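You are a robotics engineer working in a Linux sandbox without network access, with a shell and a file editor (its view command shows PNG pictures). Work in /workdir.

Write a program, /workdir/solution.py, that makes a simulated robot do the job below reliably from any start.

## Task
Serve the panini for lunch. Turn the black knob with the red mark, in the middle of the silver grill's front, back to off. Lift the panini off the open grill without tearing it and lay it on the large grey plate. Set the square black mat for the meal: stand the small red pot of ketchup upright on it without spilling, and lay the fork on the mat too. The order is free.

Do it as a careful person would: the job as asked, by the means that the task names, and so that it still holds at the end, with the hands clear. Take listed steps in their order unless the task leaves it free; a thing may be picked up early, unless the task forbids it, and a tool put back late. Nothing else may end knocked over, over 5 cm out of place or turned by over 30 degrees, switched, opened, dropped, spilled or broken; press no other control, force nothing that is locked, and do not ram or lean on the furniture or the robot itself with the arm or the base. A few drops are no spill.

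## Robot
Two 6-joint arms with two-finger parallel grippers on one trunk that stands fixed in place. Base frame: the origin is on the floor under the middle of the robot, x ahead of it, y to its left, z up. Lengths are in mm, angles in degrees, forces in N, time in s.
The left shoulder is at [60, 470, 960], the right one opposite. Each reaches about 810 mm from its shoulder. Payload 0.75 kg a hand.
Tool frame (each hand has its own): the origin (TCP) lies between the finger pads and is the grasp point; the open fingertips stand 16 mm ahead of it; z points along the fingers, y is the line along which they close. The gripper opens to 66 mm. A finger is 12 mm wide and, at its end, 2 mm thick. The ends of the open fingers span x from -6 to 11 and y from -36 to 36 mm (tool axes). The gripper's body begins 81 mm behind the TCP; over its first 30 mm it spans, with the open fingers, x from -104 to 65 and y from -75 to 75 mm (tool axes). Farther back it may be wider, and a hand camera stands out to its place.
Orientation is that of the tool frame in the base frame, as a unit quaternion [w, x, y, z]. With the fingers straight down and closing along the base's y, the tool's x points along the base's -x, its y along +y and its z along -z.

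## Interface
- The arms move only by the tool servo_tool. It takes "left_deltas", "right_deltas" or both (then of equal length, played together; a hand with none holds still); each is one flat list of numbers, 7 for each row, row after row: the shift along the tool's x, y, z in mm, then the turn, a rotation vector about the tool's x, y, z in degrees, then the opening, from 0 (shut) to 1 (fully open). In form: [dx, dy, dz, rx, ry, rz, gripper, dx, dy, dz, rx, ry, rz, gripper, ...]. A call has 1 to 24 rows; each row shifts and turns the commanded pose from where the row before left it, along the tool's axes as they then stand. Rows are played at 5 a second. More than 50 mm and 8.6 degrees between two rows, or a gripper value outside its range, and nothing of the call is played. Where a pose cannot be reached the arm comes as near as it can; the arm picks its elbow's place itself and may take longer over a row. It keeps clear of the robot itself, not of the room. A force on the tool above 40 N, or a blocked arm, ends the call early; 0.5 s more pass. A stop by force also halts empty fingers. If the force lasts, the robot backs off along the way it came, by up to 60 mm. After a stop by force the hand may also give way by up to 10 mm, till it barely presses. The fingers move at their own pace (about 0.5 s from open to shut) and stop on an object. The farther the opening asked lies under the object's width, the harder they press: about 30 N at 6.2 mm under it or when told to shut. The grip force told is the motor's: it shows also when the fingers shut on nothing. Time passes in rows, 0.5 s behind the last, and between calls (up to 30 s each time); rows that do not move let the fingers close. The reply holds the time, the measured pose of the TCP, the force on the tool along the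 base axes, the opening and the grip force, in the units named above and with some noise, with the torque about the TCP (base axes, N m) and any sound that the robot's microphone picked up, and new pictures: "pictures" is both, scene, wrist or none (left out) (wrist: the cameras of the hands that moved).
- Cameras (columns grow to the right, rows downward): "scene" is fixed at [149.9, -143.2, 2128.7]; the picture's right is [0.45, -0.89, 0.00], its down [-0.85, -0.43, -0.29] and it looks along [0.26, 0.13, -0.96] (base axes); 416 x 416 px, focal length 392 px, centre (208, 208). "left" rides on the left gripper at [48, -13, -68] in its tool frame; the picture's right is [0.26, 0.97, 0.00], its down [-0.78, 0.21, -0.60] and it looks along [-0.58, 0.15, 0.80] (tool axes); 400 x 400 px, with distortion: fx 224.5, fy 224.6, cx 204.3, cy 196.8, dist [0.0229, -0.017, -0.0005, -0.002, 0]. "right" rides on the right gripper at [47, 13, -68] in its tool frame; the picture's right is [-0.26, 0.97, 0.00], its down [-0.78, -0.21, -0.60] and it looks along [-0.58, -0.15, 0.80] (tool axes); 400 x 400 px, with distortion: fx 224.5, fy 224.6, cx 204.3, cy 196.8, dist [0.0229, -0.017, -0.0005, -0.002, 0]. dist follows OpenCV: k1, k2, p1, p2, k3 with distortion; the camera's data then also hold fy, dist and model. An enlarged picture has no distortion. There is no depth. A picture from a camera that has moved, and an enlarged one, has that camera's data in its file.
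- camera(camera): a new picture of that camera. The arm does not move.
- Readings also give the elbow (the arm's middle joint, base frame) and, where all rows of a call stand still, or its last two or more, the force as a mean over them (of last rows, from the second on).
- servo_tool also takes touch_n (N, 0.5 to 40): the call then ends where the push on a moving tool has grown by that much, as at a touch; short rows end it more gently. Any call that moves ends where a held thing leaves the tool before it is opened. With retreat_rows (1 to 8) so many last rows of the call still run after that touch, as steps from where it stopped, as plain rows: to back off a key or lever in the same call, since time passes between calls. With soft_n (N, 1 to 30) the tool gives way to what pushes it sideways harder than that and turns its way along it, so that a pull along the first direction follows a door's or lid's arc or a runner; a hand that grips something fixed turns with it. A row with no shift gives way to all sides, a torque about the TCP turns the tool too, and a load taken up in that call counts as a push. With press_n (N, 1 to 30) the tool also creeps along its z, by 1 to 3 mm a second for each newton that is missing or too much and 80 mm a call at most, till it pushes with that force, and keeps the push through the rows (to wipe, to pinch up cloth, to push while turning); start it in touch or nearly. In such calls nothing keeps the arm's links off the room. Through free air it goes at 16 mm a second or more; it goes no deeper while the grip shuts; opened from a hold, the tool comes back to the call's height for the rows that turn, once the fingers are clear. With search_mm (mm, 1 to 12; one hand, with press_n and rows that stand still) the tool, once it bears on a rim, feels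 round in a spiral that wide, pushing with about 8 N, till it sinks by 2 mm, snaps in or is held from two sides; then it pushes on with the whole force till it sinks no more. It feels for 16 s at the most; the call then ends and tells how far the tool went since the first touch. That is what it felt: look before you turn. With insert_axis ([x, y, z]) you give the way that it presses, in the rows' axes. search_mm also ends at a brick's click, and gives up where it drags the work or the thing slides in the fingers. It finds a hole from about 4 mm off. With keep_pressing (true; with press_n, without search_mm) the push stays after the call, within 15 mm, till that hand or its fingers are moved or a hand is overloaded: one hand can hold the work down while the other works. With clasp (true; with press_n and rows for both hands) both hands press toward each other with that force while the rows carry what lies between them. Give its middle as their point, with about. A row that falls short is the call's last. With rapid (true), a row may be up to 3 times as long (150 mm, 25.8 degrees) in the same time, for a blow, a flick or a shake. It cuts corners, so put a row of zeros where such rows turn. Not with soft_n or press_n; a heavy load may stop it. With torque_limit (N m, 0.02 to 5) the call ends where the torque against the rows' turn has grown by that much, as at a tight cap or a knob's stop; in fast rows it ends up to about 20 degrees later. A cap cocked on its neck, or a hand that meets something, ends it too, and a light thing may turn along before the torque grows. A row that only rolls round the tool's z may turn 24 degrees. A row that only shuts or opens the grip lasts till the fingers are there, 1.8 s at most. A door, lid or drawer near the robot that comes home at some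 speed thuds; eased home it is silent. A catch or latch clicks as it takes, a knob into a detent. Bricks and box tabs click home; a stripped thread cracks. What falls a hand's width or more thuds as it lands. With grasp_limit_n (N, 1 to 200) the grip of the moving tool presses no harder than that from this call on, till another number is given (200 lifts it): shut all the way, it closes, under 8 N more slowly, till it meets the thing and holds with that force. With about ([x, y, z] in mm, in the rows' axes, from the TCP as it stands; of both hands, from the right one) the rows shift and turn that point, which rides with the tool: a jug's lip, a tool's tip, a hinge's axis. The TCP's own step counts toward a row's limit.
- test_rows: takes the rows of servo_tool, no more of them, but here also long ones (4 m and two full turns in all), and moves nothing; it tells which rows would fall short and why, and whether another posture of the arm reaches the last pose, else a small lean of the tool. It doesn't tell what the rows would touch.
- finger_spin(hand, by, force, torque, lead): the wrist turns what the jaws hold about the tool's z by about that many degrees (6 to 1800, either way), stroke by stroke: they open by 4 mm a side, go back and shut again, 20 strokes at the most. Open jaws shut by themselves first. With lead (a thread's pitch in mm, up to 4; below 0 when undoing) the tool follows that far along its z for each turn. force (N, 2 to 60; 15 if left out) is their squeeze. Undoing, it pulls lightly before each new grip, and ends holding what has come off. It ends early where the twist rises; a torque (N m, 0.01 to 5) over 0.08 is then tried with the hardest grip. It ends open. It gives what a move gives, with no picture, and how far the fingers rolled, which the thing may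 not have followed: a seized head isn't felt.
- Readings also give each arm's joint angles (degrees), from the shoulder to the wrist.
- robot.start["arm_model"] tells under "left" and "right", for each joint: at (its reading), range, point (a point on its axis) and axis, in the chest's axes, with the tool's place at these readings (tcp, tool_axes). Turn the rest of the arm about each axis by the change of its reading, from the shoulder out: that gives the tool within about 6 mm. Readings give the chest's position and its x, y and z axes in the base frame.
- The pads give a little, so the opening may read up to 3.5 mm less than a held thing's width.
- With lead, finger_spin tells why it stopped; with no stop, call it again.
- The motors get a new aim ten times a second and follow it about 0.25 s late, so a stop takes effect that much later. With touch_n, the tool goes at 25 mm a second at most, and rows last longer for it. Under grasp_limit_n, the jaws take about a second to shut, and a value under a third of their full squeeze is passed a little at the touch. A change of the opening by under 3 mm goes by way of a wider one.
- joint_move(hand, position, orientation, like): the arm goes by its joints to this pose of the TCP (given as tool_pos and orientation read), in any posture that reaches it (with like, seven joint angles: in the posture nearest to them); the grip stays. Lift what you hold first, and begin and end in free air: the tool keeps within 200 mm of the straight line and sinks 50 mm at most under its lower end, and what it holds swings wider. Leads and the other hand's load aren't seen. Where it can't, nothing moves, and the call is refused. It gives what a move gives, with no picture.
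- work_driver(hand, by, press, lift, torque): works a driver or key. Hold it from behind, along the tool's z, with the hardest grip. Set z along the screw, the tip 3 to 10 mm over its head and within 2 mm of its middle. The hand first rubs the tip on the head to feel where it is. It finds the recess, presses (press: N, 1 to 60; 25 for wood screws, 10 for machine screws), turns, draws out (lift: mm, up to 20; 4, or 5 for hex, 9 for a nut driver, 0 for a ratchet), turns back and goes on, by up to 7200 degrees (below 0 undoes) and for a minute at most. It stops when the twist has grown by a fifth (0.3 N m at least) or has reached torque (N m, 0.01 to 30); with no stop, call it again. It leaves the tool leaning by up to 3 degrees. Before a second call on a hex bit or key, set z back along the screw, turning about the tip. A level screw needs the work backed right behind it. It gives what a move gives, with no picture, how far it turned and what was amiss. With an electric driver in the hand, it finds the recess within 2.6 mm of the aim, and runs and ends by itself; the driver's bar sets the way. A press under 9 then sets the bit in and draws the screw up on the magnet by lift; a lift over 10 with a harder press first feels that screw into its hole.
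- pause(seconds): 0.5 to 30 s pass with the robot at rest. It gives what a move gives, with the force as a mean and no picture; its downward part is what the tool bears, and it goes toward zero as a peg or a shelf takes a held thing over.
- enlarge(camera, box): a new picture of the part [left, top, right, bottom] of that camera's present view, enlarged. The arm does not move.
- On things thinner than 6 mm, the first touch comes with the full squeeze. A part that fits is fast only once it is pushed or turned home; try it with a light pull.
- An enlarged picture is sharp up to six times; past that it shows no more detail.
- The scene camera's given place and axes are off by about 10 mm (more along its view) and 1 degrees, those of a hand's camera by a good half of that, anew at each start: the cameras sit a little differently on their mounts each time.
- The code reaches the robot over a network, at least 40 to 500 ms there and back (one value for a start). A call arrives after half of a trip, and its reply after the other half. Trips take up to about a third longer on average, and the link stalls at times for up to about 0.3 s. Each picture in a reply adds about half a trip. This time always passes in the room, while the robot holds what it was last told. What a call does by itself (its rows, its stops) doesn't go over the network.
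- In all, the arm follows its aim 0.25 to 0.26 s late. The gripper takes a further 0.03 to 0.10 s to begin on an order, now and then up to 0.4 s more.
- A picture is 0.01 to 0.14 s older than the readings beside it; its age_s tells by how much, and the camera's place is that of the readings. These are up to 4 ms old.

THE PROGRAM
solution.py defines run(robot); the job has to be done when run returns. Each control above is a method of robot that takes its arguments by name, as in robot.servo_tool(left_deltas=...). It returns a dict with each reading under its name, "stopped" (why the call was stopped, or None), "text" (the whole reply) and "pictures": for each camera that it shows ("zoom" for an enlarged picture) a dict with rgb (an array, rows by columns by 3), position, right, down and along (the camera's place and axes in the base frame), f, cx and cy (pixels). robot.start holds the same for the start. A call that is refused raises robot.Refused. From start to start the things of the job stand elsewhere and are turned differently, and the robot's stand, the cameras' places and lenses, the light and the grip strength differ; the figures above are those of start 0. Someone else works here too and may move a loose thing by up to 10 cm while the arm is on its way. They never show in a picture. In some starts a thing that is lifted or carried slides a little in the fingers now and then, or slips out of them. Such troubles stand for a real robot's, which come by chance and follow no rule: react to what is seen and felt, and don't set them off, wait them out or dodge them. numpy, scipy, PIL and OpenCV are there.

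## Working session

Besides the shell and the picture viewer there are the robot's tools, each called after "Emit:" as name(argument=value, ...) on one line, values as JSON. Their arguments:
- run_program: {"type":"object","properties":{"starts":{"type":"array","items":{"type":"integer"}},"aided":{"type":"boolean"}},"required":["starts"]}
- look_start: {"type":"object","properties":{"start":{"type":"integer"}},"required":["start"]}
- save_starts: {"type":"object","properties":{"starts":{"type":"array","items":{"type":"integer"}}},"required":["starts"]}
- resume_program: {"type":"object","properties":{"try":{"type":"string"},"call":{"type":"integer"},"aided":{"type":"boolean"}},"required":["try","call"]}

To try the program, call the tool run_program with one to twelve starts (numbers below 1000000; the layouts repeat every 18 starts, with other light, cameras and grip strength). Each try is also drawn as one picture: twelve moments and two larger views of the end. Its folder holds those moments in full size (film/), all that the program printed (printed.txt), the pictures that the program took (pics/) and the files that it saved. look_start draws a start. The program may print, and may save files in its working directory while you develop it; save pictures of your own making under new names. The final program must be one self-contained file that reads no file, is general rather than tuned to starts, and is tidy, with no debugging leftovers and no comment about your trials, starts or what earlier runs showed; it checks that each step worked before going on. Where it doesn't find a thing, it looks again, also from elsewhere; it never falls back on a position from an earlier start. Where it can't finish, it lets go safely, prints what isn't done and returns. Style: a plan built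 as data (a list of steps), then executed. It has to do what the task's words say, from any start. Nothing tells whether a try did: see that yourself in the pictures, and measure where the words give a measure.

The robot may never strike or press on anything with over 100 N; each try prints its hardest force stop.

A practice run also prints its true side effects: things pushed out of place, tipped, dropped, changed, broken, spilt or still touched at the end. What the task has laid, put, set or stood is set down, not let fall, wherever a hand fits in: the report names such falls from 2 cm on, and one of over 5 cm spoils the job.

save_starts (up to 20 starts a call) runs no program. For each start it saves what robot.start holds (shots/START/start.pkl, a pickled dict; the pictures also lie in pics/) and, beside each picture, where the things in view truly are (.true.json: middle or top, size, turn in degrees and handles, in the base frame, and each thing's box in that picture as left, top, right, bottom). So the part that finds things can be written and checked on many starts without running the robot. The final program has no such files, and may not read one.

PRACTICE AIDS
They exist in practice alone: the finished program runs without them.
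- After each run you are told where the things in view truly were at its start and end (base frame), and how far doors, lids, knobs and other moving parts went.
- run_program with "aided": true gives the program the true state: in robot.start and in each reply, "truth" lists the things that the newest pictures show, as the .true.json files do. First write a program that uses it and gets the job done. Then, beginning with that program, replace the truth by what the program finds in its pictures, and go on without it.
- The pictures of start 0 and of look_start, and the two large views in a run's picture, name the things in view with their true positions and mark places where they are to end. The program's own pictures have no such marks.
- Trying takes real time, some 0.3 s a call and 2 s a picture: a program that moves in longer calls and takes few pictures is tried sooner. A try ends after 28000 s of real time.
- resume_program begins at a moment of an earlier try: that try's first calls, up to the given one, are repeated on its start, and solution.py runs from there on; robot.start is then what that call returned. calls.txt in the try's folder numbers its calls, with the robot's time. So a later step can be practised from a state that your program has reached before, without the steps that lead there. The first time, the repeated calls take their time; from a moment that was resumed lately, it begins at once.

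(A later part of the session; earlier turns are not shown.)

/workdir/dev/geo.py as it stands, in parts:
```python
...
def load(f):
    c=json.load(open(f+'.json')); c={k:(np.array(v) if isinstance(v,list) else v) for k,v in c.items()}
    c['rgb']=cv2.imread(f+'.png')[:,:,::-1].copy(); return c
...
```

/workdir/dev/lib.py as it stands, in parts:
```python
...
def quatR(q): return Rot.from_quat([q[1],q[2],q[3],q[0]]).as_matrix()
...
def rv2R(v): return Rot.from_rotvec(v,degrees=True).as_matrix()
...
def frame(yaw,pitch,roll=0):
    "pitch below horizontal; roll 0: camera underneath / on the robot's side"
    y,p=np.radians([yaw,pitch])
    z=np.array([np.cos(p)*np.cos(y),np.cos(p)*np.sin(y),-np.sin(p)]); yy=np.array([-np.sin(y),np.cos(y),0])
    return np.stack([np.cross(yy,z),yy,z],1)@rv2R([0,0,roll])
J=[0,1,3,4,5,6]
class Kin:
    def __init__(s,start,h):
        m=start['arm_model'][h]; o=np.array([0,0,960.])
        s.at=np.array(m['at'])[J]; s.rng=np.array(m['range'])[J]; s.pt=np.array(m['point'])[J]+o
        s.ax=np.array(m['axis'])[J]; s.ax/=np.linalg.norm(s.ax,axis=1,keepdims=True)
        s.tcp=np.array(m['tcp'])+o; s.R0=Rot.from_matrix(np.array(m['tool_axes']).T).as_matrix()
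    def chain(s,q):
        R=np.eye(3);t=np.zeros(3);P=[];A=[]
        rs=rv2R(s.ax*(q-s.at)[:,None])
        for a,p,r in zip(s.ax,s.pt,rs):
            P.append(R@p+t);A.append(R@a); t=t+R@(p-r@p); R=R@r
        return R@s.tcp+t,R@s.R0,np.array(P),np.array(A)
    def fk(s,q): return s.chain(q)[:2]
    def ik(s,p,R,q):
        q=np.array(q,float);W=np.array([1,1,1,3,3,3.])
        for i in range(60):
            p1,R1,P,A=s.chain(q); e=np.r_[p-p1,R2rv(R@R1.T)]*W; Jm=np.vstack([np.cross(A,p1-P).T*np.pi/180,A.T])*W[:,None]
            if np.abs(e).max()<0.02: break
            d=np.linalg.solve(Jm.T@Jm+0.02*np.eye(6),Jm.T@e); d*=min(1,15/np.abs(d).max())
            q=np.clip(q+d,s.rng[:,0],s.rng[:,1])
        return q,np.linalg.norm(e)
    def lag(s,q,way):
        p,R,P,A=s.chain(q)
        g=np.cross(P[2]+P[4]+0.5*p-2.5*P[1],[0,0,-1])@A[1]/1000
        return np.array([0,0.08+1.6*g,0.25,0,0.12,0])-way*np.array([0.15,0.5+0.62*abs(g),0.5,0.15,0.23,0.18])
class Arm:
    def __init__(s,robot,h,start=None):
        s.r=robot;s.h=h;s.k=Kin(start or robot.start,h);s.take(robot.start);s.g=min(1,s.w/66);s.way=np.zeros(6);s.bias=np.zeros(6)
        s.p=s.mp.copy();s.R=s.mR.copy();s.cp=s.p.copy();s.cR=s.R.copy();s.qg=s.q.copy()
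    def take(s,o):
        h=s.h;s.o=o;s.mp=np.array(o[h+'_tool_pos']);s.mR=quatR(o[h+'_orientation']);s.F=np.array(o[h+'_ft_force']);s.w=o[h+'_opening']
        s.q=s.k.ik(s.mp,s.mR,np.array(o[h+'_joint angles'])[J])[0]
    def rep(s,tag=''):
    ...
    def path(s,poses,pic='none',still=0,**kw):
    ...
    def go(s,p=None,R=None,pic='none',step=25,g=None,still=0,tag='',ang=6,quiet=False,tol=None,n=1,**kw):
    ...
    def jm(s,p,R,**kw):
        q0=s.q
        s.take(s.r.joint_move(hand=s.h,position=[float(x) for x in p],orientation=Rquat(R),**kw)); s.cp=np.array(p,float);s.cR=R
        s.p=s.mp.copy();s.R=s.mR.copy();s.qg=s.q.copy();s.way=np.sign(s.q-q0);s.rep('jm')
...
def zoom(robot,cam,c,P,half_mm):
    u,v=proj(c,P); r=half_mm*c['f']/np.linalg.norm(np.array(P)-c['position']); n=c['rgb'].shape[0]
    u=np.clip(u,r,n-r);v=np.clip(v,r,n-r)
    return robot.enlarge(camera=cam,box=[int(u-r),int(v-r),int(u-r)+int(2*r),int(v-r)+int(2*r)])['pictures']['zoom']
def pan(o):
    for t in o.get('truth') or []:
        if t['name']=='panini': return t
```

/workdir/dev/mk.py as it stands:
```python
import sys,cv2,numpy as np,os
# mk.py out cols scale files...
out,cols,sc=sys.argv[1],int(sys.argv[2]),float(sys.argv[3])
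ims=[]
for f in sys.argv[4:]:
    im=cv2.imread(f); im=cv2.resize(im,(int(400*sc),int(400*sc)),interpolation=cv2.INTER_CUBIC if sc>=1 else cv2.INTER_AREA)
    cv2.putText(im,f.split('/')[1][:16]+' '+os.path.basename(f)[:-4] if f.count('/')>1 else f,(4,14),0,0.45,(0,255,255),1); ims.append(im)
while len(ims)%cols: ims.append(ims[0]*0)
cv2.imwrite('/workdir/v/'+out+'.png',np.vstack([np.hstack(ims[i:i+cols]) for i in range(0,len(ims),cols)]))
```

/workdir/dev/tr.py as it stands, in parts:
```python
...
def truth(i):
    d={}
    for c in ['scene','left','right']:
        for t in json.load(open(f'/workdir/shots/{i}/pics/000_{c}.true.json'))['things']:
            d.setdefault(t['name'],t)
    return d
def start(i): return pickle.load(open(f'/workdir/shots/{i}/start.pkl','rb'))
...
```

```bash
cd /workdir; ls runs/008_start3/pics/*.png runs/009_start3/pics/*.png; python dev/mk.py a 4 1 runs/007_start3/pics/0{15_left,16_zoom,29_right,30_zoom,34_right,35_zoom,42_right,43_zoom,44_right,46_zoom,47_right,48_zoom}.png
```

```text
runs/008_start3/pics/000_left.png
runs/008_start3/pics/000_right.png
runs/008_start3/pics/000_scene.png
runs/008_start3/pics/013_left.png
runs/008_start3/pics/033_right.png
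runs/008_start3/pics/035_zoom.png
runs/008_start3/pics/046_zoom.png
runs/008_start3/pics/047_right.png
runs/008_start3/pics/049_zoom.png
runs/008_start3/pics/050_right.png
runs/008_start3/pics/051_zoom.png
runs/008_start3/pics/052_right.png
runs/008_start3/pics/053_zoom.png
runs/008_start3/pics/054_right.png
runs/008_start3/pics/056_zoom.png
runs/008_start3/pics/057_right.png
runs/008_start3/pics/058_zoom.png
runs/009_start3/pics/000_left.png
runs/009_start3/pics/000_right.png
runs/009_start3/pics/000_scene.png
runs/009_start3/pics/007_left.png
runs/009_start3/pics/012_right.png
runs/009_start3/pics/014_zoom.png
runs/009_start3/pics/015_right.png
runs/009_start3/pics/016_zoom.png
runs/009_start3/pics/017_right.png
runs/009_start3/pics/018_zoom.png
runs/009_start3/pics/020_right.png
runs/009_start3/pics/021_zoom.png
runs/009_start3/pics/022_right.png
runs/009_start3/pics/023_zoom.png
runs/009_start3/pics/024_right.png
runs/009_start3/pics/026_zoom.png
runs/009_start3/pics/027_right.png
runs/009_start3/pics/028_zoom.png
runs/009_start3/pics/029_right.png
runs/009_start3/pics/030_zoom.png
runs/009_start3/pics/031_right.png
runs/009_start3/pics/033_zoom.png
runs/009_start3/pics/034_right.png
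runs/009_start3/pics/035_zoom.png
```

View /workdir/v/a.png

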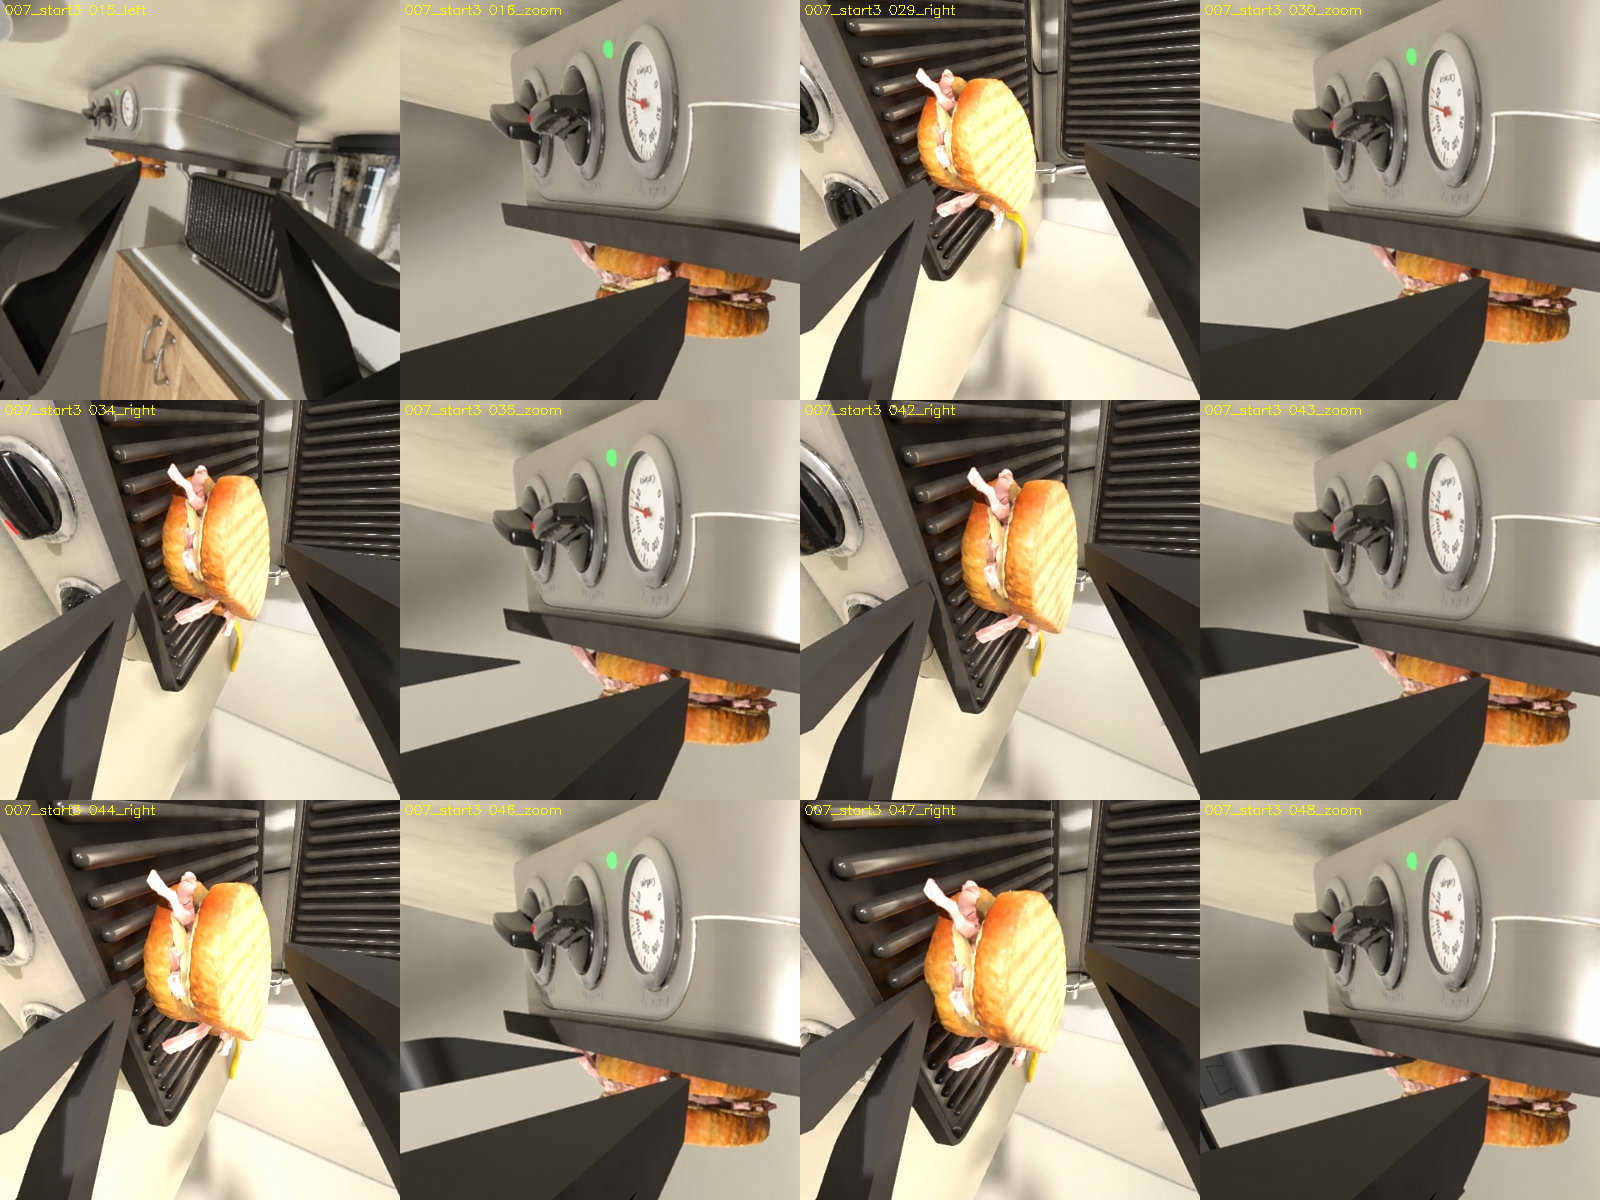

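```bash
cd /workdir; cat > solution.py <<'E'
import sys; sys.path.insert(0,'/workdir/dev')
from lib import *
def run(robot):
    T={t['name']:t for t in robot.start['truth']}
    C=np.array(T['panini']['centre'])
    a=Arm(robot,'right'); a.jm([450,-450,1180],frame(0,70))
    R=frame(-50,38); L=np.array([np.cos(np.radians(-50)),np.sin(np.radians(-50)),0])
    p=C-L*18
    a.go(p+[0,0,100]-L*60,R,pic='wrist',still=1)
    a.go(p+[0,0,60],R,pic='wrist',still=1)
    def show():
        t=pan(a.o); print('     ',t and t['corners'])
    for z in [42,32,24,16,8,2,-2]:
        a.go(p+[0,0,z],R,pic='wrist',still=1,step=5); show()
    zoom(robot,'scene',robot.start['pictures']['scene'],C,130)
    a.go(g=0,n=1,still=6,pic='wrist',grasp_limit_n=6); show()
    a.go(p+[0,0,30],R,pic='wrist',still=1,step=8); show()
    a.go(p+[0,0,70],R,pic='wrist',still=1,step=10); show()
    zoom(robot,'scene',robot.start['pictures']['scene'],C,130)
E
```

```text
(no output)
```

Emit:
run_program(starts=[2], aided=true)

```text
start 2: the program ran to its end; ended at 24 s after 15 calls; force stops 0; side effects: none; picture: runs/012_start2/film.png
truly, at the start (base frame, mm): function dial middle [622.0, -398.0, 957.0], turned to 80.5 degrees (shut 0.0, open 80.0); panini middle [718.0, -468.0, 1024.0]; dinner plate middle [381.0, -282.0, 922.0], turned 80.0 degrees; ramekin middle [332.0, 108.0, 933.0], turned 122.0 degrees; table mat top [560.0, 80.0, 916.0], turned -90.0 degrees; fork middle [500.0, 320.0, 921.0], turned -180.0 degrees; plastic board middle [500.0, 600.0, 915.0], turned 0.0 degrees
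truly, at the end (base frame, mm): function dial middle [622.0, -398.0, 957.0], turned to 80.5 degrees (shut 0.0, open 80.0); panini middle [718.0, -468.0, 1024.0]; dinner plate middle [381.0, -282.0, 922.0], turned 80.0 degrees; ramekin middle [332.0, 108.0, 933.0], turned 122.0 degrees; table mat top [560.0, 80.0, 916.0], turned -90.0 degrees; fork middle [500.0, 320.0, 921.0], turned -180.0 degrees; panini grill middle [760.0, -400.0, 974.0], turned -90.0 degrees; upper grill plate middle [928.0, -400.0, 1140.0], turned to 3.7 degrees (shut 0.0, open 21.0); grill lid middle [951.0, -400.0, 1204.0], turned to 90.0 degrees (shut 0.0, open 90.0); plastic board middle [500.0, 600.0, 915.0], turned 0.0 degrees; kettle switch middle [968.0, -237.0, 948.0], turned to 0.0 degrees (shut 0.0, open 14.0); panini grill cord middle [1060.0, -607.0, 924.0]
truly, parts that move: function dial turns from 0 (shut) to 80 (open) degrees: 80.5 at the start, 80.5 to 80.5 on the way, 80.5 at the end; heat dial turns from 0 (shut) to 216 (open) degrees: 216 at the start, 216 to 216 on the way, 216 at the end; drip drawer slides from 0 (shut) to 95 (open) mm: 0 at the start, 0 to 0 on the way, 0 at the end; top right drawer unit drawer slides from 0 (shut) to 475 (open) mm: 0 at the start, 0 to 0 on the way, 0 at the end; upper grill plate turns from 0 (shut) to 21 (open) degrees: 3.7 at the start, 3.7 to 3.7 on the way, 3.7 at the end; grill lid turns from 0 (shut) to 90 (open) degrees: 90 at the start, 90 to 90 on the way, 90 at the end; kettle switch turns from 0 (shut) to 14 (open) degrees: 0 at the start, 0 to 0 on the way, 0 at the end
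-402.0, 1010.0], [659.0, -438.0, 1011.0], [730.0, -534.0, 1037.0]]
 t 9.6 [ 706. -454. 1056.] e [-3.3 -0.3  7.5] [ 0.3 -0.3  0.2] F [-11.  -2.  -7.] w 66.0 0.1   PAN [718.0, -468.0, 1024.0] 1044.0
      [[772.0, -500.0, 1037.0], [700.0, -403.0, 1010.0], [658.0, -439.0, 1011.0], [730.0, -535.0, 1037.0]]
 t 10.9 [ 706. -454. 1048.] e [-2.9  0.  16.9] [ 0.7 -1.3  0.2] F [16.  5.  6.] w 66.0 0.1   PAN [718.0, -468.0, 1024.0] 1044.0
      [[773.0, -500.0, 1037.0], [700.0, -403.0, 1010.0], [658.0, -439.0, 1011.0], [730.0, -535.0, 1037.0]]
 t 12.2 [ 706. -454. 1040.] e [-2.1  0.  17.3] [ 0.7 -1.3  0.3] F [16.  5.  6.] w 66.0 0.1   PAN [718.0, -468.0, 1024.0] 1044.0
      [[773.0, -500.0, 1037.0], [700.0, -403.0, 1010.0], [658.0, -439.0, 1011.0], [730.0, -535.0, 1037.0]]
 t 13.5 [ 706. -454. 1032.] e [-1.5 -1.2 17.5] [ 0.1 -1.4  0.2] F [25.  8. 10.] w 66.0 0.1   PAN [718.0, -468.0, 1024.0] 1044.0
      [[773.0, -500.0, 1037.0], [701.0, -403.0, 1010.0], [659.0, -438.0, 1011.0], [731.0, -535.0, 1037.0]]
 t 14.8 [ 706. -454. 1026.] e [-1.4 -1.7 20. ] [-0.  -1.7  0.2] F [26.  7. 12.] w 66.0 0.0   PAN [718.0, -468.0, 1024.0] 1044.0
      [[773.0, -500.0, 1037.0], [700.0, -403.0, 1010.0], [659.0, -438.0, 1011.0], [731.0, -535.0, 1037.0]]
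 t 15.9 [ 706. -454. 1022.] e [-1.5 -1.9 22.3] [-0.  -2.   0.2] F [25.  8. 12.] w 66.0 0.0   PAN [718.0, -468.0, 1024.0] 1044.0
      [[773.0, -500.0, 1037.0], [700.0, -403.0, 1010.0], [659.0, -438.0, 1011.0], [731.0, -535.0, 1037.0]]
 t 19.5 [ 706. -454. 1022.] e [-2.7 -2.5 23.9] [ 0.1 -2.3 -0.1] F [3. 1. 4.] w 50.7 3.6   PAN [718.0, -468.0, 1024.0] 1044.0
      [[773.0, -500.0, 1037.0], [701.0, -403.0, 1010.0], [658.0, -438.0, 1011.0], [731.0, -535.0, 1037.0]]
 t 21.4 [ 706. -454. 1055.] e [0. 0. 0.] [0. 0. 0.] F [14.  4.  7.] w 37.1 0.0 stopped in row 5 (right hand): the held thing left the tool; the comma  PAN [718.0, -468.0, 1024.0] 1044.0
      [[773.0, -500.0, 1037.0], [700.0, -403.0, 1010.0], [658.0, -452.0, 1011.0], [738.0, -535.0, 1031.0]]
UNREACH [ 706.4 -454.3 1074.4] 3.341314361566392 [ 14.   53.7  15.5 -45.2  83.5  57.6]
UNREACH [ 706.4 -454.2 1084.2] 7.997597338948963 [ 14.   52.2  17.  -45.1  83.6  57.5]
UNREACH [ 706.4 -454.2 1094. ] 11.260310097794287 [ 14.   51.4  17.  -45.   83.8  56.9]
 t 23.6 [ 706. -454. 1094.] e [-10.9  -1.7  -7.6] [0.2 0.6 0.5] F [13.  3. -1.] w 0.5 0.1   PAN [718.0, -468.0, 1024.0] 1044.0
      [[773.0, -500.0, 1037.0], [700.0, -403.0, 1010.0], [659.0, -439.0, 1011.0], [731.0, -535.0, 1037.0]]
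```

```bash
cd /workdir; cat runs/012_start2/printed.txt | head -8; ls runs/012_start2/pics/*.png; python dev/mk.py a 4 1 $(ls runs/012_start2/pics/0[01][0-9]_{right,zoom}.png | sort | tail -n +3 | head -16)
```

```text
jm t 2.0 [ 448. -451. 1174.] e [0. 0. 0.] [0. 0. 0.] F [-12.  -1. -10.] w 66.0 0.1   PAN [718.0, -468.0, 1024.0] 1044.0
UNREACH [ 667.9 -408.2 1124. ] 3.4167456862935928 [ 19.8  52.8   7.  -47.7  93.8  54.4]
 t 4.9 [ 668. -408. 1124.] e [-1.9  0.1 -9.6] [-0.1  0.5  0.7] F [3. 0. 1.] w 66.0 0.0   PAN [718.0, -468.0, 1024.0] 1044.0
UNREACH [ 680.7 -423.6 1110.7] 3.7790356124121316 [ 17.8  54.5   6.5 -46.8  91.7  54.1]
UNREACH [ 693.6 -438.9 1097.3] 5.379463955306703 [ 15.9  56.7   5.  -45.8  90.   53.4]
UNREACH [ 706.4 -454.2 1084. ] 7.877931742468398 [ 14.   58.1   5.  -44.8  87.8  53.3]
 t 6.4 [ 706. -454. 1084.] e [-6.1 -0.1 -2.5] [ 0.4 -0.9  0.6] F [5. 2. 5.] w 66.0 0.1   PAN [718.0, -468.0, 1024.0] 1044.0
UNREACH [ 706.4 -454.2 1079.5] 5.888782649335934 [ 14.   58.7   4.7 -44.9  87.7  53.5]
runs/012_start2/pics/000_left.png
runs/012_start2/pics/000_right.png
runs/012_start2/pics/000_scene.png
runs/012_start2/pics/002_right.png
runs/012_start2/pics/003_right.png
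runs/012_start2/pics/005_right.png
runs/012_start2/pics/006_right.png
runs/012_start2/pics/007_right.png
runs/012_start2/pics/008_right.png
runs/012_start2/pics/010_right.png
runs/012_start2/pics/011_right.png
runs/012_start2/pics/012_right.png
runs/012_start2/pics/013_zoom.png
runs/012_start2/pics/014_right.png
runs/012_start2/pics/016_right.png
runs/012_start2/pics/017_right.png
runs/012_start2/pics/018_zoom.png
```

View /workdir/v/a.png

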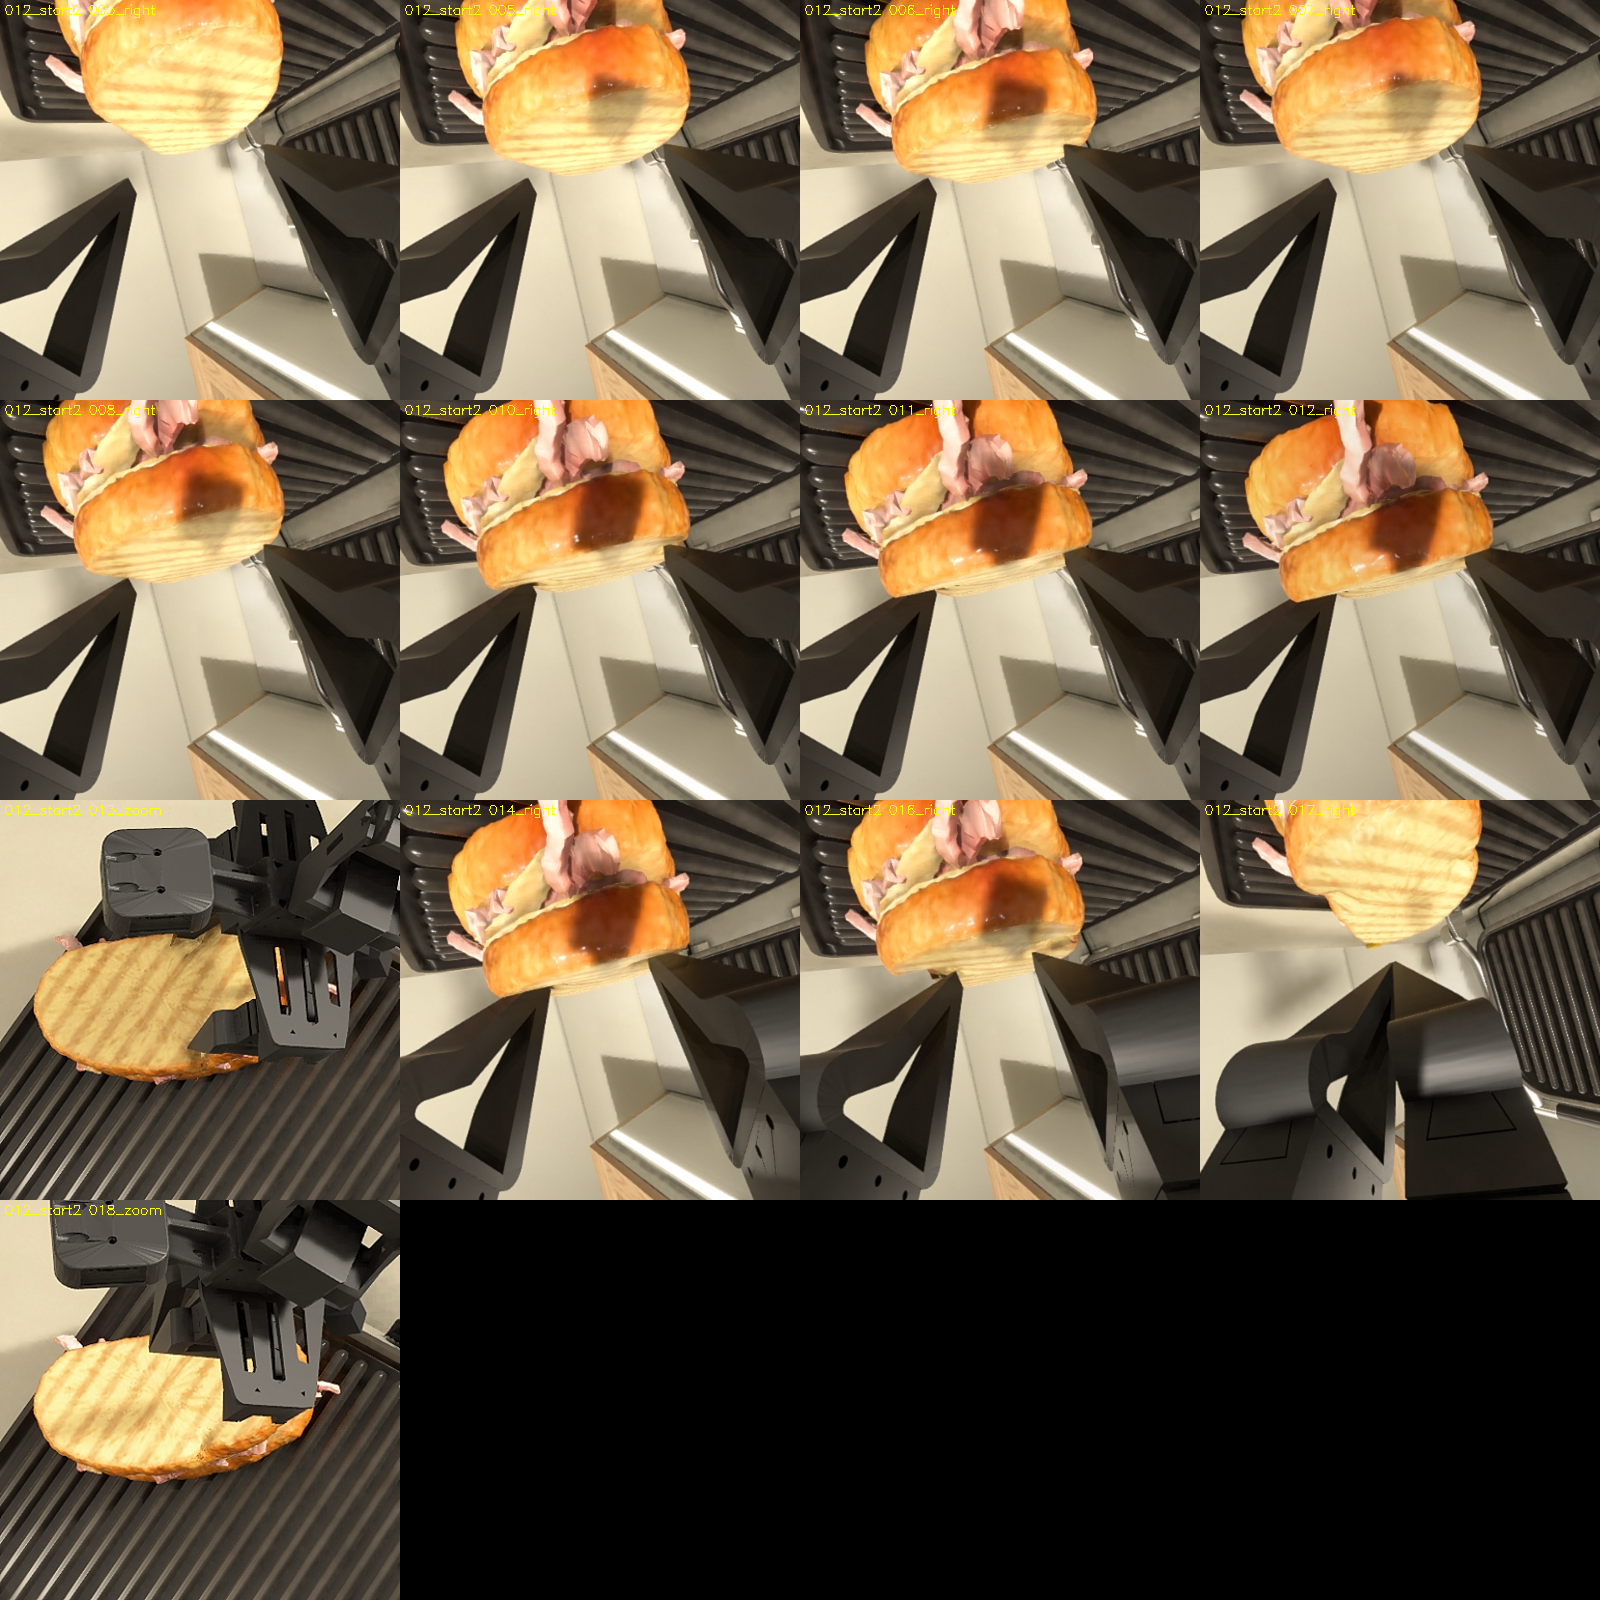

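```bash
cd /workdir; cat > /tmp/k.py <<'E'
import sys; sys.path.insert(0,'/workdir/dev')
from lib import *; from tr import *
for st in (3,11,15,2):
    s=start(st);k=Kin(s,'right');C=np.array(truth(st)['panini']['centre']);q=np.array([0,0,80,0,60,0.])
    az=np.degrees(np.arctan2(C[1]+470,C[0]-60))
    for nm,p,R in [('press',C+[-8,0,40],frame(az,40)),('drag',C+[-68,0,40],frame(az,40)),('mid',C+[-170,0,60],frame(-20,30,-45)),('pre',C+[-150,15,5],frame(-20,10,-90)),('pinch',C+[-100,10,5],frame(-20,10,-90)),('up',C+[-100,10,70],frame(-20,10,-90))]:
        q,e=k.ik(p,R,q);print(st,nm,q,'%.1f'%e)
E
python /tmp/k.py
```

```text
3 press [ 9.  30.8 58.1 -0.2 41.1  0.2] 0.0
3 drag [10.2 17.7 79.1 -1.9 33.3  2.4] 0.0
3 mid [ 26.4   2.4 101.7 -61.6  45.5  35. ] 0.0
3 pre [  29.7   13.5  112.  -106.9   51.8   37.7] 0.0
3 pinch [  25.7   20.1  101.7 -106.9   47.5   34.2] 0.0
3 up [ 25.7  14.7  96.1 -96.6  45.2  19.4] 0.0
11 press [12.3 58.2  7.7 -0.1 63.8  0.1] 2.8
11 drag [ 13.7  70.    2.   -1.5 123.2   0.2] 279.2
11 mid [ 27.2  70.    2.  -54.5 126.  -66.1] 294.5
11 pre [  31.8   70.     2.   -65.4  122.9 -125.6] 341.9
11 pinch [  28.6   70.     2.   -57.9  118.9 -113. ] 317.7
11 up [  28.6   70.     2.   -56.8  117.3 -110.9] 326.4
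15 press [-3.9 45.5 32.   0.1 52.5 -0.1] 0.0
15 drag [-4.4 26.9 64.6  0.7 38.5 -0.9] 0.0
15 mid [  1.7   4.7  98.8 -47.   26.   10.2] 0.0
15 pre [   5.3   13.9  111.4 -131.5   34.2   51.6] 0.0
15 pinch [   4.    21.7   99.  -127.7   30.4   46.2] 0.0
15 up [   4.    16.5   93.4 -109.6   25.2   25.9] 0.0
2 press [ 0.2 28.9 61.4 -0.  39.8 -0. ] 0.0
2 drag [ 0.2 15.9 81.7 -0.  32.4  0. ] 0.0
2 mid [ 10.6  -3.4 108.7 -57.   31.8  24.1] 0.0
2 pre [  14.6    7.5  120.7 -123.1   42.    48. ] 0.0
2 pinch [  12.    14.9  109.8 -122.5   38.3   45.1] 0.0
2 up [  12.     9.   104.2 -108.    33.3   27.3] 0.0
```

```bash
cd /workdir; python - <<'E'
import re
s=open('dev/lib.py').read()
a=s.index("    def ik(s,p,R,q):"); b=s.index("    def lag(")
s=s[:a]+'''    def ik(s,p,R,q):
        w=p-199.7*R[:,2]-s.pt[1]; r=np.hypot(w[0],w[1]); d=np.hypot(r,w[2]); a,b=305.9,300.
        err=max(0,d-604); d=min(d,604)
        bend=np.degrees(np.arccos((d*d-a*a-b*b)/(2*a*b)))
        q1=np.degrees(np.arctan2(w[1],w[0])); q2=np.degrees(np.arctan2(r,w[2])-np.arccos((d*d+a*a-b*b)/(2*a*d)))-11.3; q3=bend+11.3
        M=(rv2R([0,0,q1])@rv2R([0,q2+q3,0])).T@R
        q5=np.degrees(np.arccos(np.clip(M[2,2],-1,1))); q4=np.degrees(np.arctan2(M[1,2],M[0,2])); q6=np.degrees(np.arctan2(M[2,1],-M[2,0]))
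        wrap=lambda x:(x+180)%360-180
        c=[np.array([q1,q2,q3,q4,q5,q6]),np.array([q1,q2,q3,wrap(q4+180),-q5,wrap(q6+180)])]
        o=min(c,key=lambda x:np.abs(x-q).sum()); oc=np.clip(o,s.rng[:,0],s.rng[:,1])
        return oc,err+3*np.abs(o-oc).max()
    def fk(s,q):
        t,b=np.radians([q[1]+11.3,q[1]+q[2]]); Z=rv2R([0,0,q[0]])
        R=Z@rv2R([0,q[1]+q[2],0])@rv2R([0,0,q[3]])@rv2R([0,q[4],0])@rv2R([0,0,q[5]])
        return s.pt[1]+Z@[305.9*np.sin(t)+300*np.sin(b),0,305.9*np.cos(t)+300*np.cos(b)]+199.7*R[:,2],R
'''+s[b:]
open('dev/lib.py','w').write(s)
E
cat >> /tmp/k.py <<'E'
import pickle
d=pickle.load(open('runs/010_start3/data.pkl','rb'))
for e in d['D'][::3]:
    o=e['o'];h=e['h'];k=Kin(d['start'],h);q=np.array(o[h+'_joint angles'])[J]
    print(np.array2string(k.ik(np.array(o[h+'_tool_pos']),quatR(o[h+'_orientation']),q)[0]-q,precision=2),k.fk(q)[0]-o[h+'_tool_pos'])
E
python /tmp/k.py
```

```text
3 press [ 9.  30.8 58.2 -0.2 41.   0.2] 0.0
3 drag [10.2 17.6 79.2 -1.9 33.2  2.4] 0.0
3 mid [ 26.3   2.4 101.8 -61.6  45.4  35.1] 0.0
3 pre [  29.7   13.4  112.1 -106.9   51.7   37.7] 0.0
3 pinch [  25.7   20.   101.7 -106.9   47.4   34.3] 0.0
3 up [ 25.7  14.6  96.2 -96.6  45.2  19.5] 0.0
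11 press [12.3 51.8 20.4 -0.2 57.8  0.2] 5.4
11 drag [13.7 30.8 58.2 -1.9 41.   2.5] 0.0
11 mid [ 29.4  14.9  84.8 -58.8  50.2  31.8] 0.0
11 pre [  32.1   24.3   94.6 -100.2   52.2   29. ] 0.0
11 pinch [ 28.4  31.3  82.6 -98.2  48.1  23.2] 0.0
11 up [ 28.4  27.1  76.7 -88.9  47.5   9.5] 0.0
15 press [-3.9 45.4 32.2  0.1 52.4 -0.1] 0.0
15 drag [-4.4 26.8 64.7  0.7 38.4 -0.9] 0.0
15 mid [  1.7   4.6  98.9 -47.1  25.9  10.3] 0.0
15 pre [   5.2   13.8  111.5 -131.6   34.2   51.7] 0.0
15 pinch [   4.    21.6   99.1 -127.8   30.4   46.4] 0.0
15 up [   4.    16.4   93.5 -109.7   25.1   26. ] 0.0
2 press [ 0.2 28.8 61.5 -0.  39.7  0. ] 0.0
2 drag [ 0.2 15.9 81.8 -0.  32.4  0.1] 0.0
2 mid [ 10.6  -3.4 108.7 -57.1  31.7  24.2] 0.0
2 pre [  14.6    7.5  120.8 -123.2   42.    48.2] 0.0
2 pinch [  12.    14.9  109.8 -122.5   38.2   45.3] 0.0
2 up [  12.     8.9  104.3 -108.    33.3   27.5] 0.0
[-70.98  -0.24   0.38   0.03  -0.27 -12.48] [  0.1 504.4  -0. ]
[-68.22  -0.1    0.15  -1.73  -0.07 -10.77] [  0.2 474.2  -0. ]
[-40.8   -0.06   0.11  -5.78  -0.04 198.22] [  0.2 357.8   0.1]
[-22.07  -0.02   0.08 112.14 -53.66 171.01] [  0.1 266.5   0.1]
[-70.82  -0.1    0.08  -0.2   -0.09 -12.9 ] [  0.2 504.8  -0.4]
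[ -69.63   -0.04    0.03    9.81    0.09 -254.45] [  0.5 550.3   0.1]
[-0.64  0.03 -0.01 -0.    0.01  0.11] [-0.1  3.8  0.1]
[-0.6  -0.02  0.08 -0.   -0.05 -0.39] [0.1 3.6 0.3]
[ 0.02 -0.15  0.28  0.07 -0.22  0.1 ] [ 0.3 -0.2  0.2]
[-0.02 -0.22  0.38 -0.04 -0.23  0.03] [-0.1  0.5  0. ]
[-0.05 -0.07  0.14  0.07 -0.08  0.07] [-0.   0.4  0.2]
[ 0.   -0.02 -0.05 -0.02  0.15  0.1 ] [ 0.2  0.4 -0.3]
[-0.01 -0.09  0.04  0.08 -0.03  0.02] [ 0.3  0.  -0.6]
[-0.04 -0.13  0.18 -0.04 -0.15 -0.  ] [-0.2  0.3 -0.2]
[-0.02 -0.16  0.18  0.02 -0.07  0.12] [ 0.7  0.1 -0.1]
```

```bash
cd /workdir; python - <<'E'
import sys; sys.path.insert(0,'/workdir/dev')
from lib import *
d=pickle.load(open('runs/010_start3/data.pkl','rb'))
print(d['start']['arm_model']['left'])
for e in d['D'][:20:3]:
    o=e['o'];h=e['h'];print(h,o[h+'_joint angles'],o[h+'_tool_pos'],o[h+'_elbow'])
E
```

```text
{'at': [0.09, -16.96, 0.0, 82.2, -0.06, 115.09, 0.13], 'range': [[-175.0, 175.0], [-104.0, 70.0], [0.0, 0.0], [2.0, 178.0], [-175.0, 175.0], [-105.0, 126.0], [-175.0, 175.0]], 'point': [[60.0, 470.0, -48.1], [60.0, 470.0, 0.0], [60.0, 470.0, 0.0], [29.5, 470.0, 304.3], [211.1, 469.8, 388.1], [301.9, 469.6, 430.0], [301.3, 469.7, 325.2]], 'axis': [[0.0, 0.0, -1.0], [0.0015, 1.0, 0.0], [0.0, 0.0, 0.0], [0.0015, 1.0, 0.0], [-0.9081, 0.0014, -0.4188], [0.0011, 1.0, 0.0009], [0.0058, -0.0009, 1.0]], 'slides': [False, False, False, False, False, False, False], 'tcp': [300.8, 469.8, 230.2], 'tool_axes': [[-1.0, -0.0019, 0.005], [-0.0019, 1.0, 0.0009], [-0.005, 0.0009, -1.0]]}
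left [35.5, 21.3, 0.0, 41.9, 0.0, 116.2, 6.2] [413.8, 218.0, 1153.3] [195.2, 374.7, 1217.7]
left [34.1, 24.2, 0.0, 42.0, 0.9, 123.3, 5.3] [405.4, 233.0, 1133.2] [209.3, 372.5, 1209.1]
left [20.4, 12.2, 0.0, 70.8, 2.9, 77.3, -99.1] [512.8, 291.2, 1089.2] [172.8, 428.5, 1242.5]
left [11.0, -12.8, 0.0, 116.7, 33.9, 26.9, -175.5] [480.3, 336.6, 1078.0] [51.6, 471.3, 1266.9]
left [35.4, 21.6, 0.0, 41.7, 0.1, 116.4, 6.4] [414.4, 217.6, 1152.3] [193.8, 375.6, 1219.5]
left [34.8, 0.4, 0.0, 85.4, -4.9, 49.8, 127.2] [478.3, 194.9, 1139.3] [109.8, 438.3, 1261.2]
left [0.3, -3.5, 0.0, 87.1, 0.0, 96.6, -0.1] [399.0, 468.0, 1096.7] [102.6, 470.1, 1264.3]
```

```bash
cd /workdir; python - <<'E'
s=open('dev/lib.py').read()
a=s.index("class Kin:"); b=s.index("    def ik(")
s=s[:a]+'''class Kin:
    def __init__(s,start,h):
        m=start['arm_model'][h]; s.rng=np.array(m['range'])[J]; s.pt=np.array(m['point'])[J]+[0,0,960.]
        k=np.sign(m['axis'][0][2]); s.sign=np.array([k,1,1,k,1,k])
'''+s[b:]
a=s.index("        p,R,P,A=s.chain(q)\n        g="); b=s.index("        return np.array([0,0.08")
s=s[:a]+'''        t,b=np.radians([q[1]+11.3,q[1]+q[2]]); r=(s.fk(q)[0]-s.pt[1])[:2]@[np.cos(np.radians(q[0])),np.sin(np.radians(q[0]))]
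        g=(2*305.9*np.sin(t)+300*np.sin(b)+0.5*r)/1000
'''+s[b:]
s=s.replace("np.array(o[h+'_joint angles'])[J])[0]","np.array(o[h+'_joint angles'])[J]*s.k.sign)[0]")
open('dev/lib.py','w').write(s)
E
cat > solution.py <<'E'
import sys; sys.path.insert(0,'/workdir/dev')
from lib import *
def run(robot):
    T={t['name']:t for t in robot.start['truth']}
    C=np.array(T['panini']['centre']); sc=robot.start['pictures']['scene']
    l=Arm(robot,'left'); l.jm([480,60,1050],frame(-50,20,0))
    a=Arm(robot,'right'); a.jm([450,-450,1180],frame(0,70))
    az=np.degrees(np.arctan2(C[1]+470,C[0]-60))
    R=frame(az,40)
    p=C+[-12,0,0]
    a.go(p+[-60,0,110],R,pic='wrist',still=1,g=0.5)
    def show():
        t=pan(a.o); print('     ',t and t['corners'])
    a.go(p+[0,0,55],R,pic='wrist',still=1)
    for z in [40,32,25]:
        a.go(p+[0,0,z],R,pic='wrist',still=1,step=5); show()
    zoom(robot,'scene',sc,C,130)
    for x in [15,30,45,60]:
        a.go(p+[-x,0,25],R,pic='wrist',still=1,step=5); show()
    zoom(robot,'scene',sc,C,130)
    a.go(p+[-60,0,70],R,pic='wrist',still=1,step=10); show()
    zoom(robot,'scene',sc,C,130)
    c=robot.camera(camera='left')['pictures']['left']; zoom(robot,'left',c,C+[-60,0,-20],100)
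E
```

```text
(no output)
```

Emit:
run_program(starts=[3], aided=true)

```text
start 3: the program ran to its end; ended at 25 s after 17 calls; force stops 0; side effects: none; picture: runs/013_start3/film.png
truly, at the start (base frame, mm): function dial middle [622.0, -298.0, 957.0], turned to 80.5 degrees (shut 0.0, open 80.0); panini middle [718.0, -368.0, 1024.0]; dinner plate middle [394.0, -169.0, 922.0], turned 84.0 degrees; ramekin middle [320.0, 214.0, 933.0], turned -1.0 degrees; table mat top [586.0, 177.0, 916.0], turned 4.0 degrees; fork middle [500.0, 475.0, 921.0], turned 37.0 degrees; plastic board middle [500.0, 700.0, 915.0], turned 0.0 degrees
truly, at the end (base frame, mm): function dial middle [622.0, -298.0, 957.0], turned to 80.5 degrees (shut 0.0, open 80.0); panini middle [663.0, -364.0, 1025.0]; dinner plate middle [394.0, -169.0, 922.0], turned 84.0 degrees; ramekin middle [320.0, 214.0, 933.0], turned -1.0 degrees; table mat top [586.0, 177.0, 916.0], turned 4.0 degrees; fork middle [500.0, 475.0, 921.0], turned 37.0 degrees; heat dial middle [622.0, -370.0, 956.0], turned to 216.0 degrees (shut 0.0, open 216.0); panini grill middle [760.0, -300.0, 974.0], turned -90.0 degrees; table mat middle [586.0, 177.0, 913.0], turned 4.0 degrees; middle cabinet drawer middle [492.0, 35.0, 778.0], slid to 0.0 (shut 0.0, open 475.0); upper grill plate middle [928.0, -300.0, 1140.0], turned to 3.4 degrees (shut 0.0, open 21.0); grill lid middle [951.0, -300.0, 1204.0], turned to 90.0 degrees (shut 0.0, open 90.0); top right drawer unit drawer middle [492.0, -540.0, 778.0], slid to 0.0 (shut 0.0, open 475.0); mug middle [870.0, 85.0, 957.0], turned -150.0 degrees; kettle switch middle [968.0, -137.0, 948.0], turned to 0.0 degrees (shut 0.0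, open 14.0)
truly, parts that move: function dial turns from 0 (shut) to 80 (open) degrees: 80.5 at the start, 80.5 to 80.5 on the way, 80.5 at the end; middle cabinet drawer slides from 0 (shut) to 475 (open) mm: 0 at the start, 0 to 0 on the way, 0 at the end; heat dial turns from 0 (shut) to 216 (open) degrees: 216 at the start, 216 to 216 on the way, 216 at the end; drip drawer slides from 0 (shut) to 95 (open) mm: 0 at the start, 0 to 0 on the way, 0 at the end; top right drawer unit drawer slides from 0 (shut) to 475 (open) mm: 0 at the start, 0 to 0 on the way, 0 at the end; upper grill plate turns from 0 (shut) to 21 (open) degrees: 3.7 at the start, 3.4 to 3.7 on the way, 3.4 at the end; grill lid turns from 0 (shut) to 90 (open) degrees: 90 at the start, 90 to 90 on the way, 90 at the end; kettle switch turns from 0 (shut) to 14 (open) degrees: 0 at the start, 0 to 0 on the way, 0 at the end
jm t 3.1 [ 481.   60. 1049.] e [0. 0. 0.] [0. 0. 0.] F [1. 1. 3.] w 66.1 0.0  
jm t 5.0 [ 448. -451. 1175.] e [0. 0. 0.] [0. 0. 0.] F [-13.  -1.  -9.] w 66.1 0.1   PAN [718.0, -368.0, 1024.0] 1044.0
 t 7.7 [ 646. -368. 1134.] e [-0.6  0.2  4.1] [ 0.1  0.2 -0. ] F [-17.  -3.  -7.] w 33.4 0.0   PAN [718.0, -368.0, 1024.0] 1044.0
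 t 9.6 [ 706. -368. 1079.] e [-1.7  0.4  2.6] [ 0.1 -0.3 -0.2] F [-20.  -4.  -5.] w 33.4 0.1   PAN [718.0, -368.0, 1024.0] 1044.0
 t 11.2 [ 706. -368. 1064.] e [-1.5  0.4  4.4] [ 0.1 -0.2 -0.1] F [13.  4.  6.] w 33.4 0.1   PAN [718.0, -368.0, 1024.0] 1044.0
      [[773.0, -400.0, 1037.0], [702.0, -302.0, 1010.0], [659.0, -338.0, 1011.0], [730.0, -434.0, 1037.0]]
 t 12.7 [ 706. -368. 1056.] e [-1.9 -0.5  2.2] [ 0.1 -0.2 -0.1] F [14.  4.  6.] w 33.0 0.1   PAN [718.0, -368.0, 1024.0] 1044.0
      [[773.0, -400.0, 1037.0], [701.0, -302.0, 1010.0], [659.0, -338.0, 1011.0], [730.0, -434.0, 1037.0]]
 t 14.1 [ 706. -368. 1049.] e [-1.3 -0.4  5.8] [ 0.4 -0.5 -0.2] F [7. 2. 8.] w 33.0 0.1   PAN [718.0, -368.0, 1024.0] 1044.0
      [[773.0, -400.0, 1037.0], [702.0, -302.0, 1010.0], [659.0, -338.0, 1011.0], [730.0, -434.0, 1037.0]]
 t 16.1 [ 691. -368. 1049.] e [-0.8 -0.8  5. ] [ 0.1 -0.6 -0.3] F [23.  3.  5.] w 33.0 0.1   PAN [706.0, -367.0, 1024.0] 1044.0
      [[761.0, -398.0, 1037.0], [687.0, -302.0, 1010.0], [646.0, -340.0, 1010.0], [720.0, -433.0, 1037.0]]
 t 17.7 [ 676. -368. 1049.] e [-0.7 -1.5  5. ] [ 0.1 -0.8 -0.3] F [22.  3.  5.] w 33.0 0.0   PAN [693.0, -367.0, 1024.0] 1044.0
      [[750.0, -395.0, 1038.0], [672.0, -303.0, 1010.0], [633.0, -354.0, 1011.0], [717.0, -432.0, 1031.0]]
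 t 19.4 [ 661. -368. 1049.] e [-0.4 -0.2  5.5] [ 0.2 -0.6 -0.1] F [19.  2.  4.] w 32.9 0.1   PAN [679.0, -365.0, 1024.0] 1046.0
      [[738.0, -390.0, 1037.0], [653.0, -302.0, 1011.0], [616.0, -344.0, 1013.0], [707.0, -429.0, 1031.0]]
 t 21.0 [ 646. -368. 1049.] e [-1.2 -0.7  5.8] [ 0.  -0.7 -0.1] F [20.  2.  6.] w 32.9 0.1   PAN [663.0, -365.0, 1025.0] 1045.0
      [[723.0, -388.0, 1037.0], [637.0, -302.0, 1012.0], [601.0, -345.0, 1011.0], [686.0, -429.0, 1037.0]]
 t 23.4 [ 646. -368. 1094.] e [-1.6  1.7  0. ] [-0.1  0.2  0.3] F [ 2.  1. -8.] w 32.9 0.0   PAN [663.0, -364.0, 1025.0] 1046.0
      [[723.0, -387.0, 1037.0], [635.0, -303.0, 1013.0], [600.0, -345.0, 1014.0], [687.0, -428.0, 1037.0]]
```

```bash
cd /workdir; python dev/mk.py a 4 1 $(ls runs/013_start3/pics/0[0-9][0-9]_*.png | sort | tail -n +4 | head -16)
```

```text
(no output)
```

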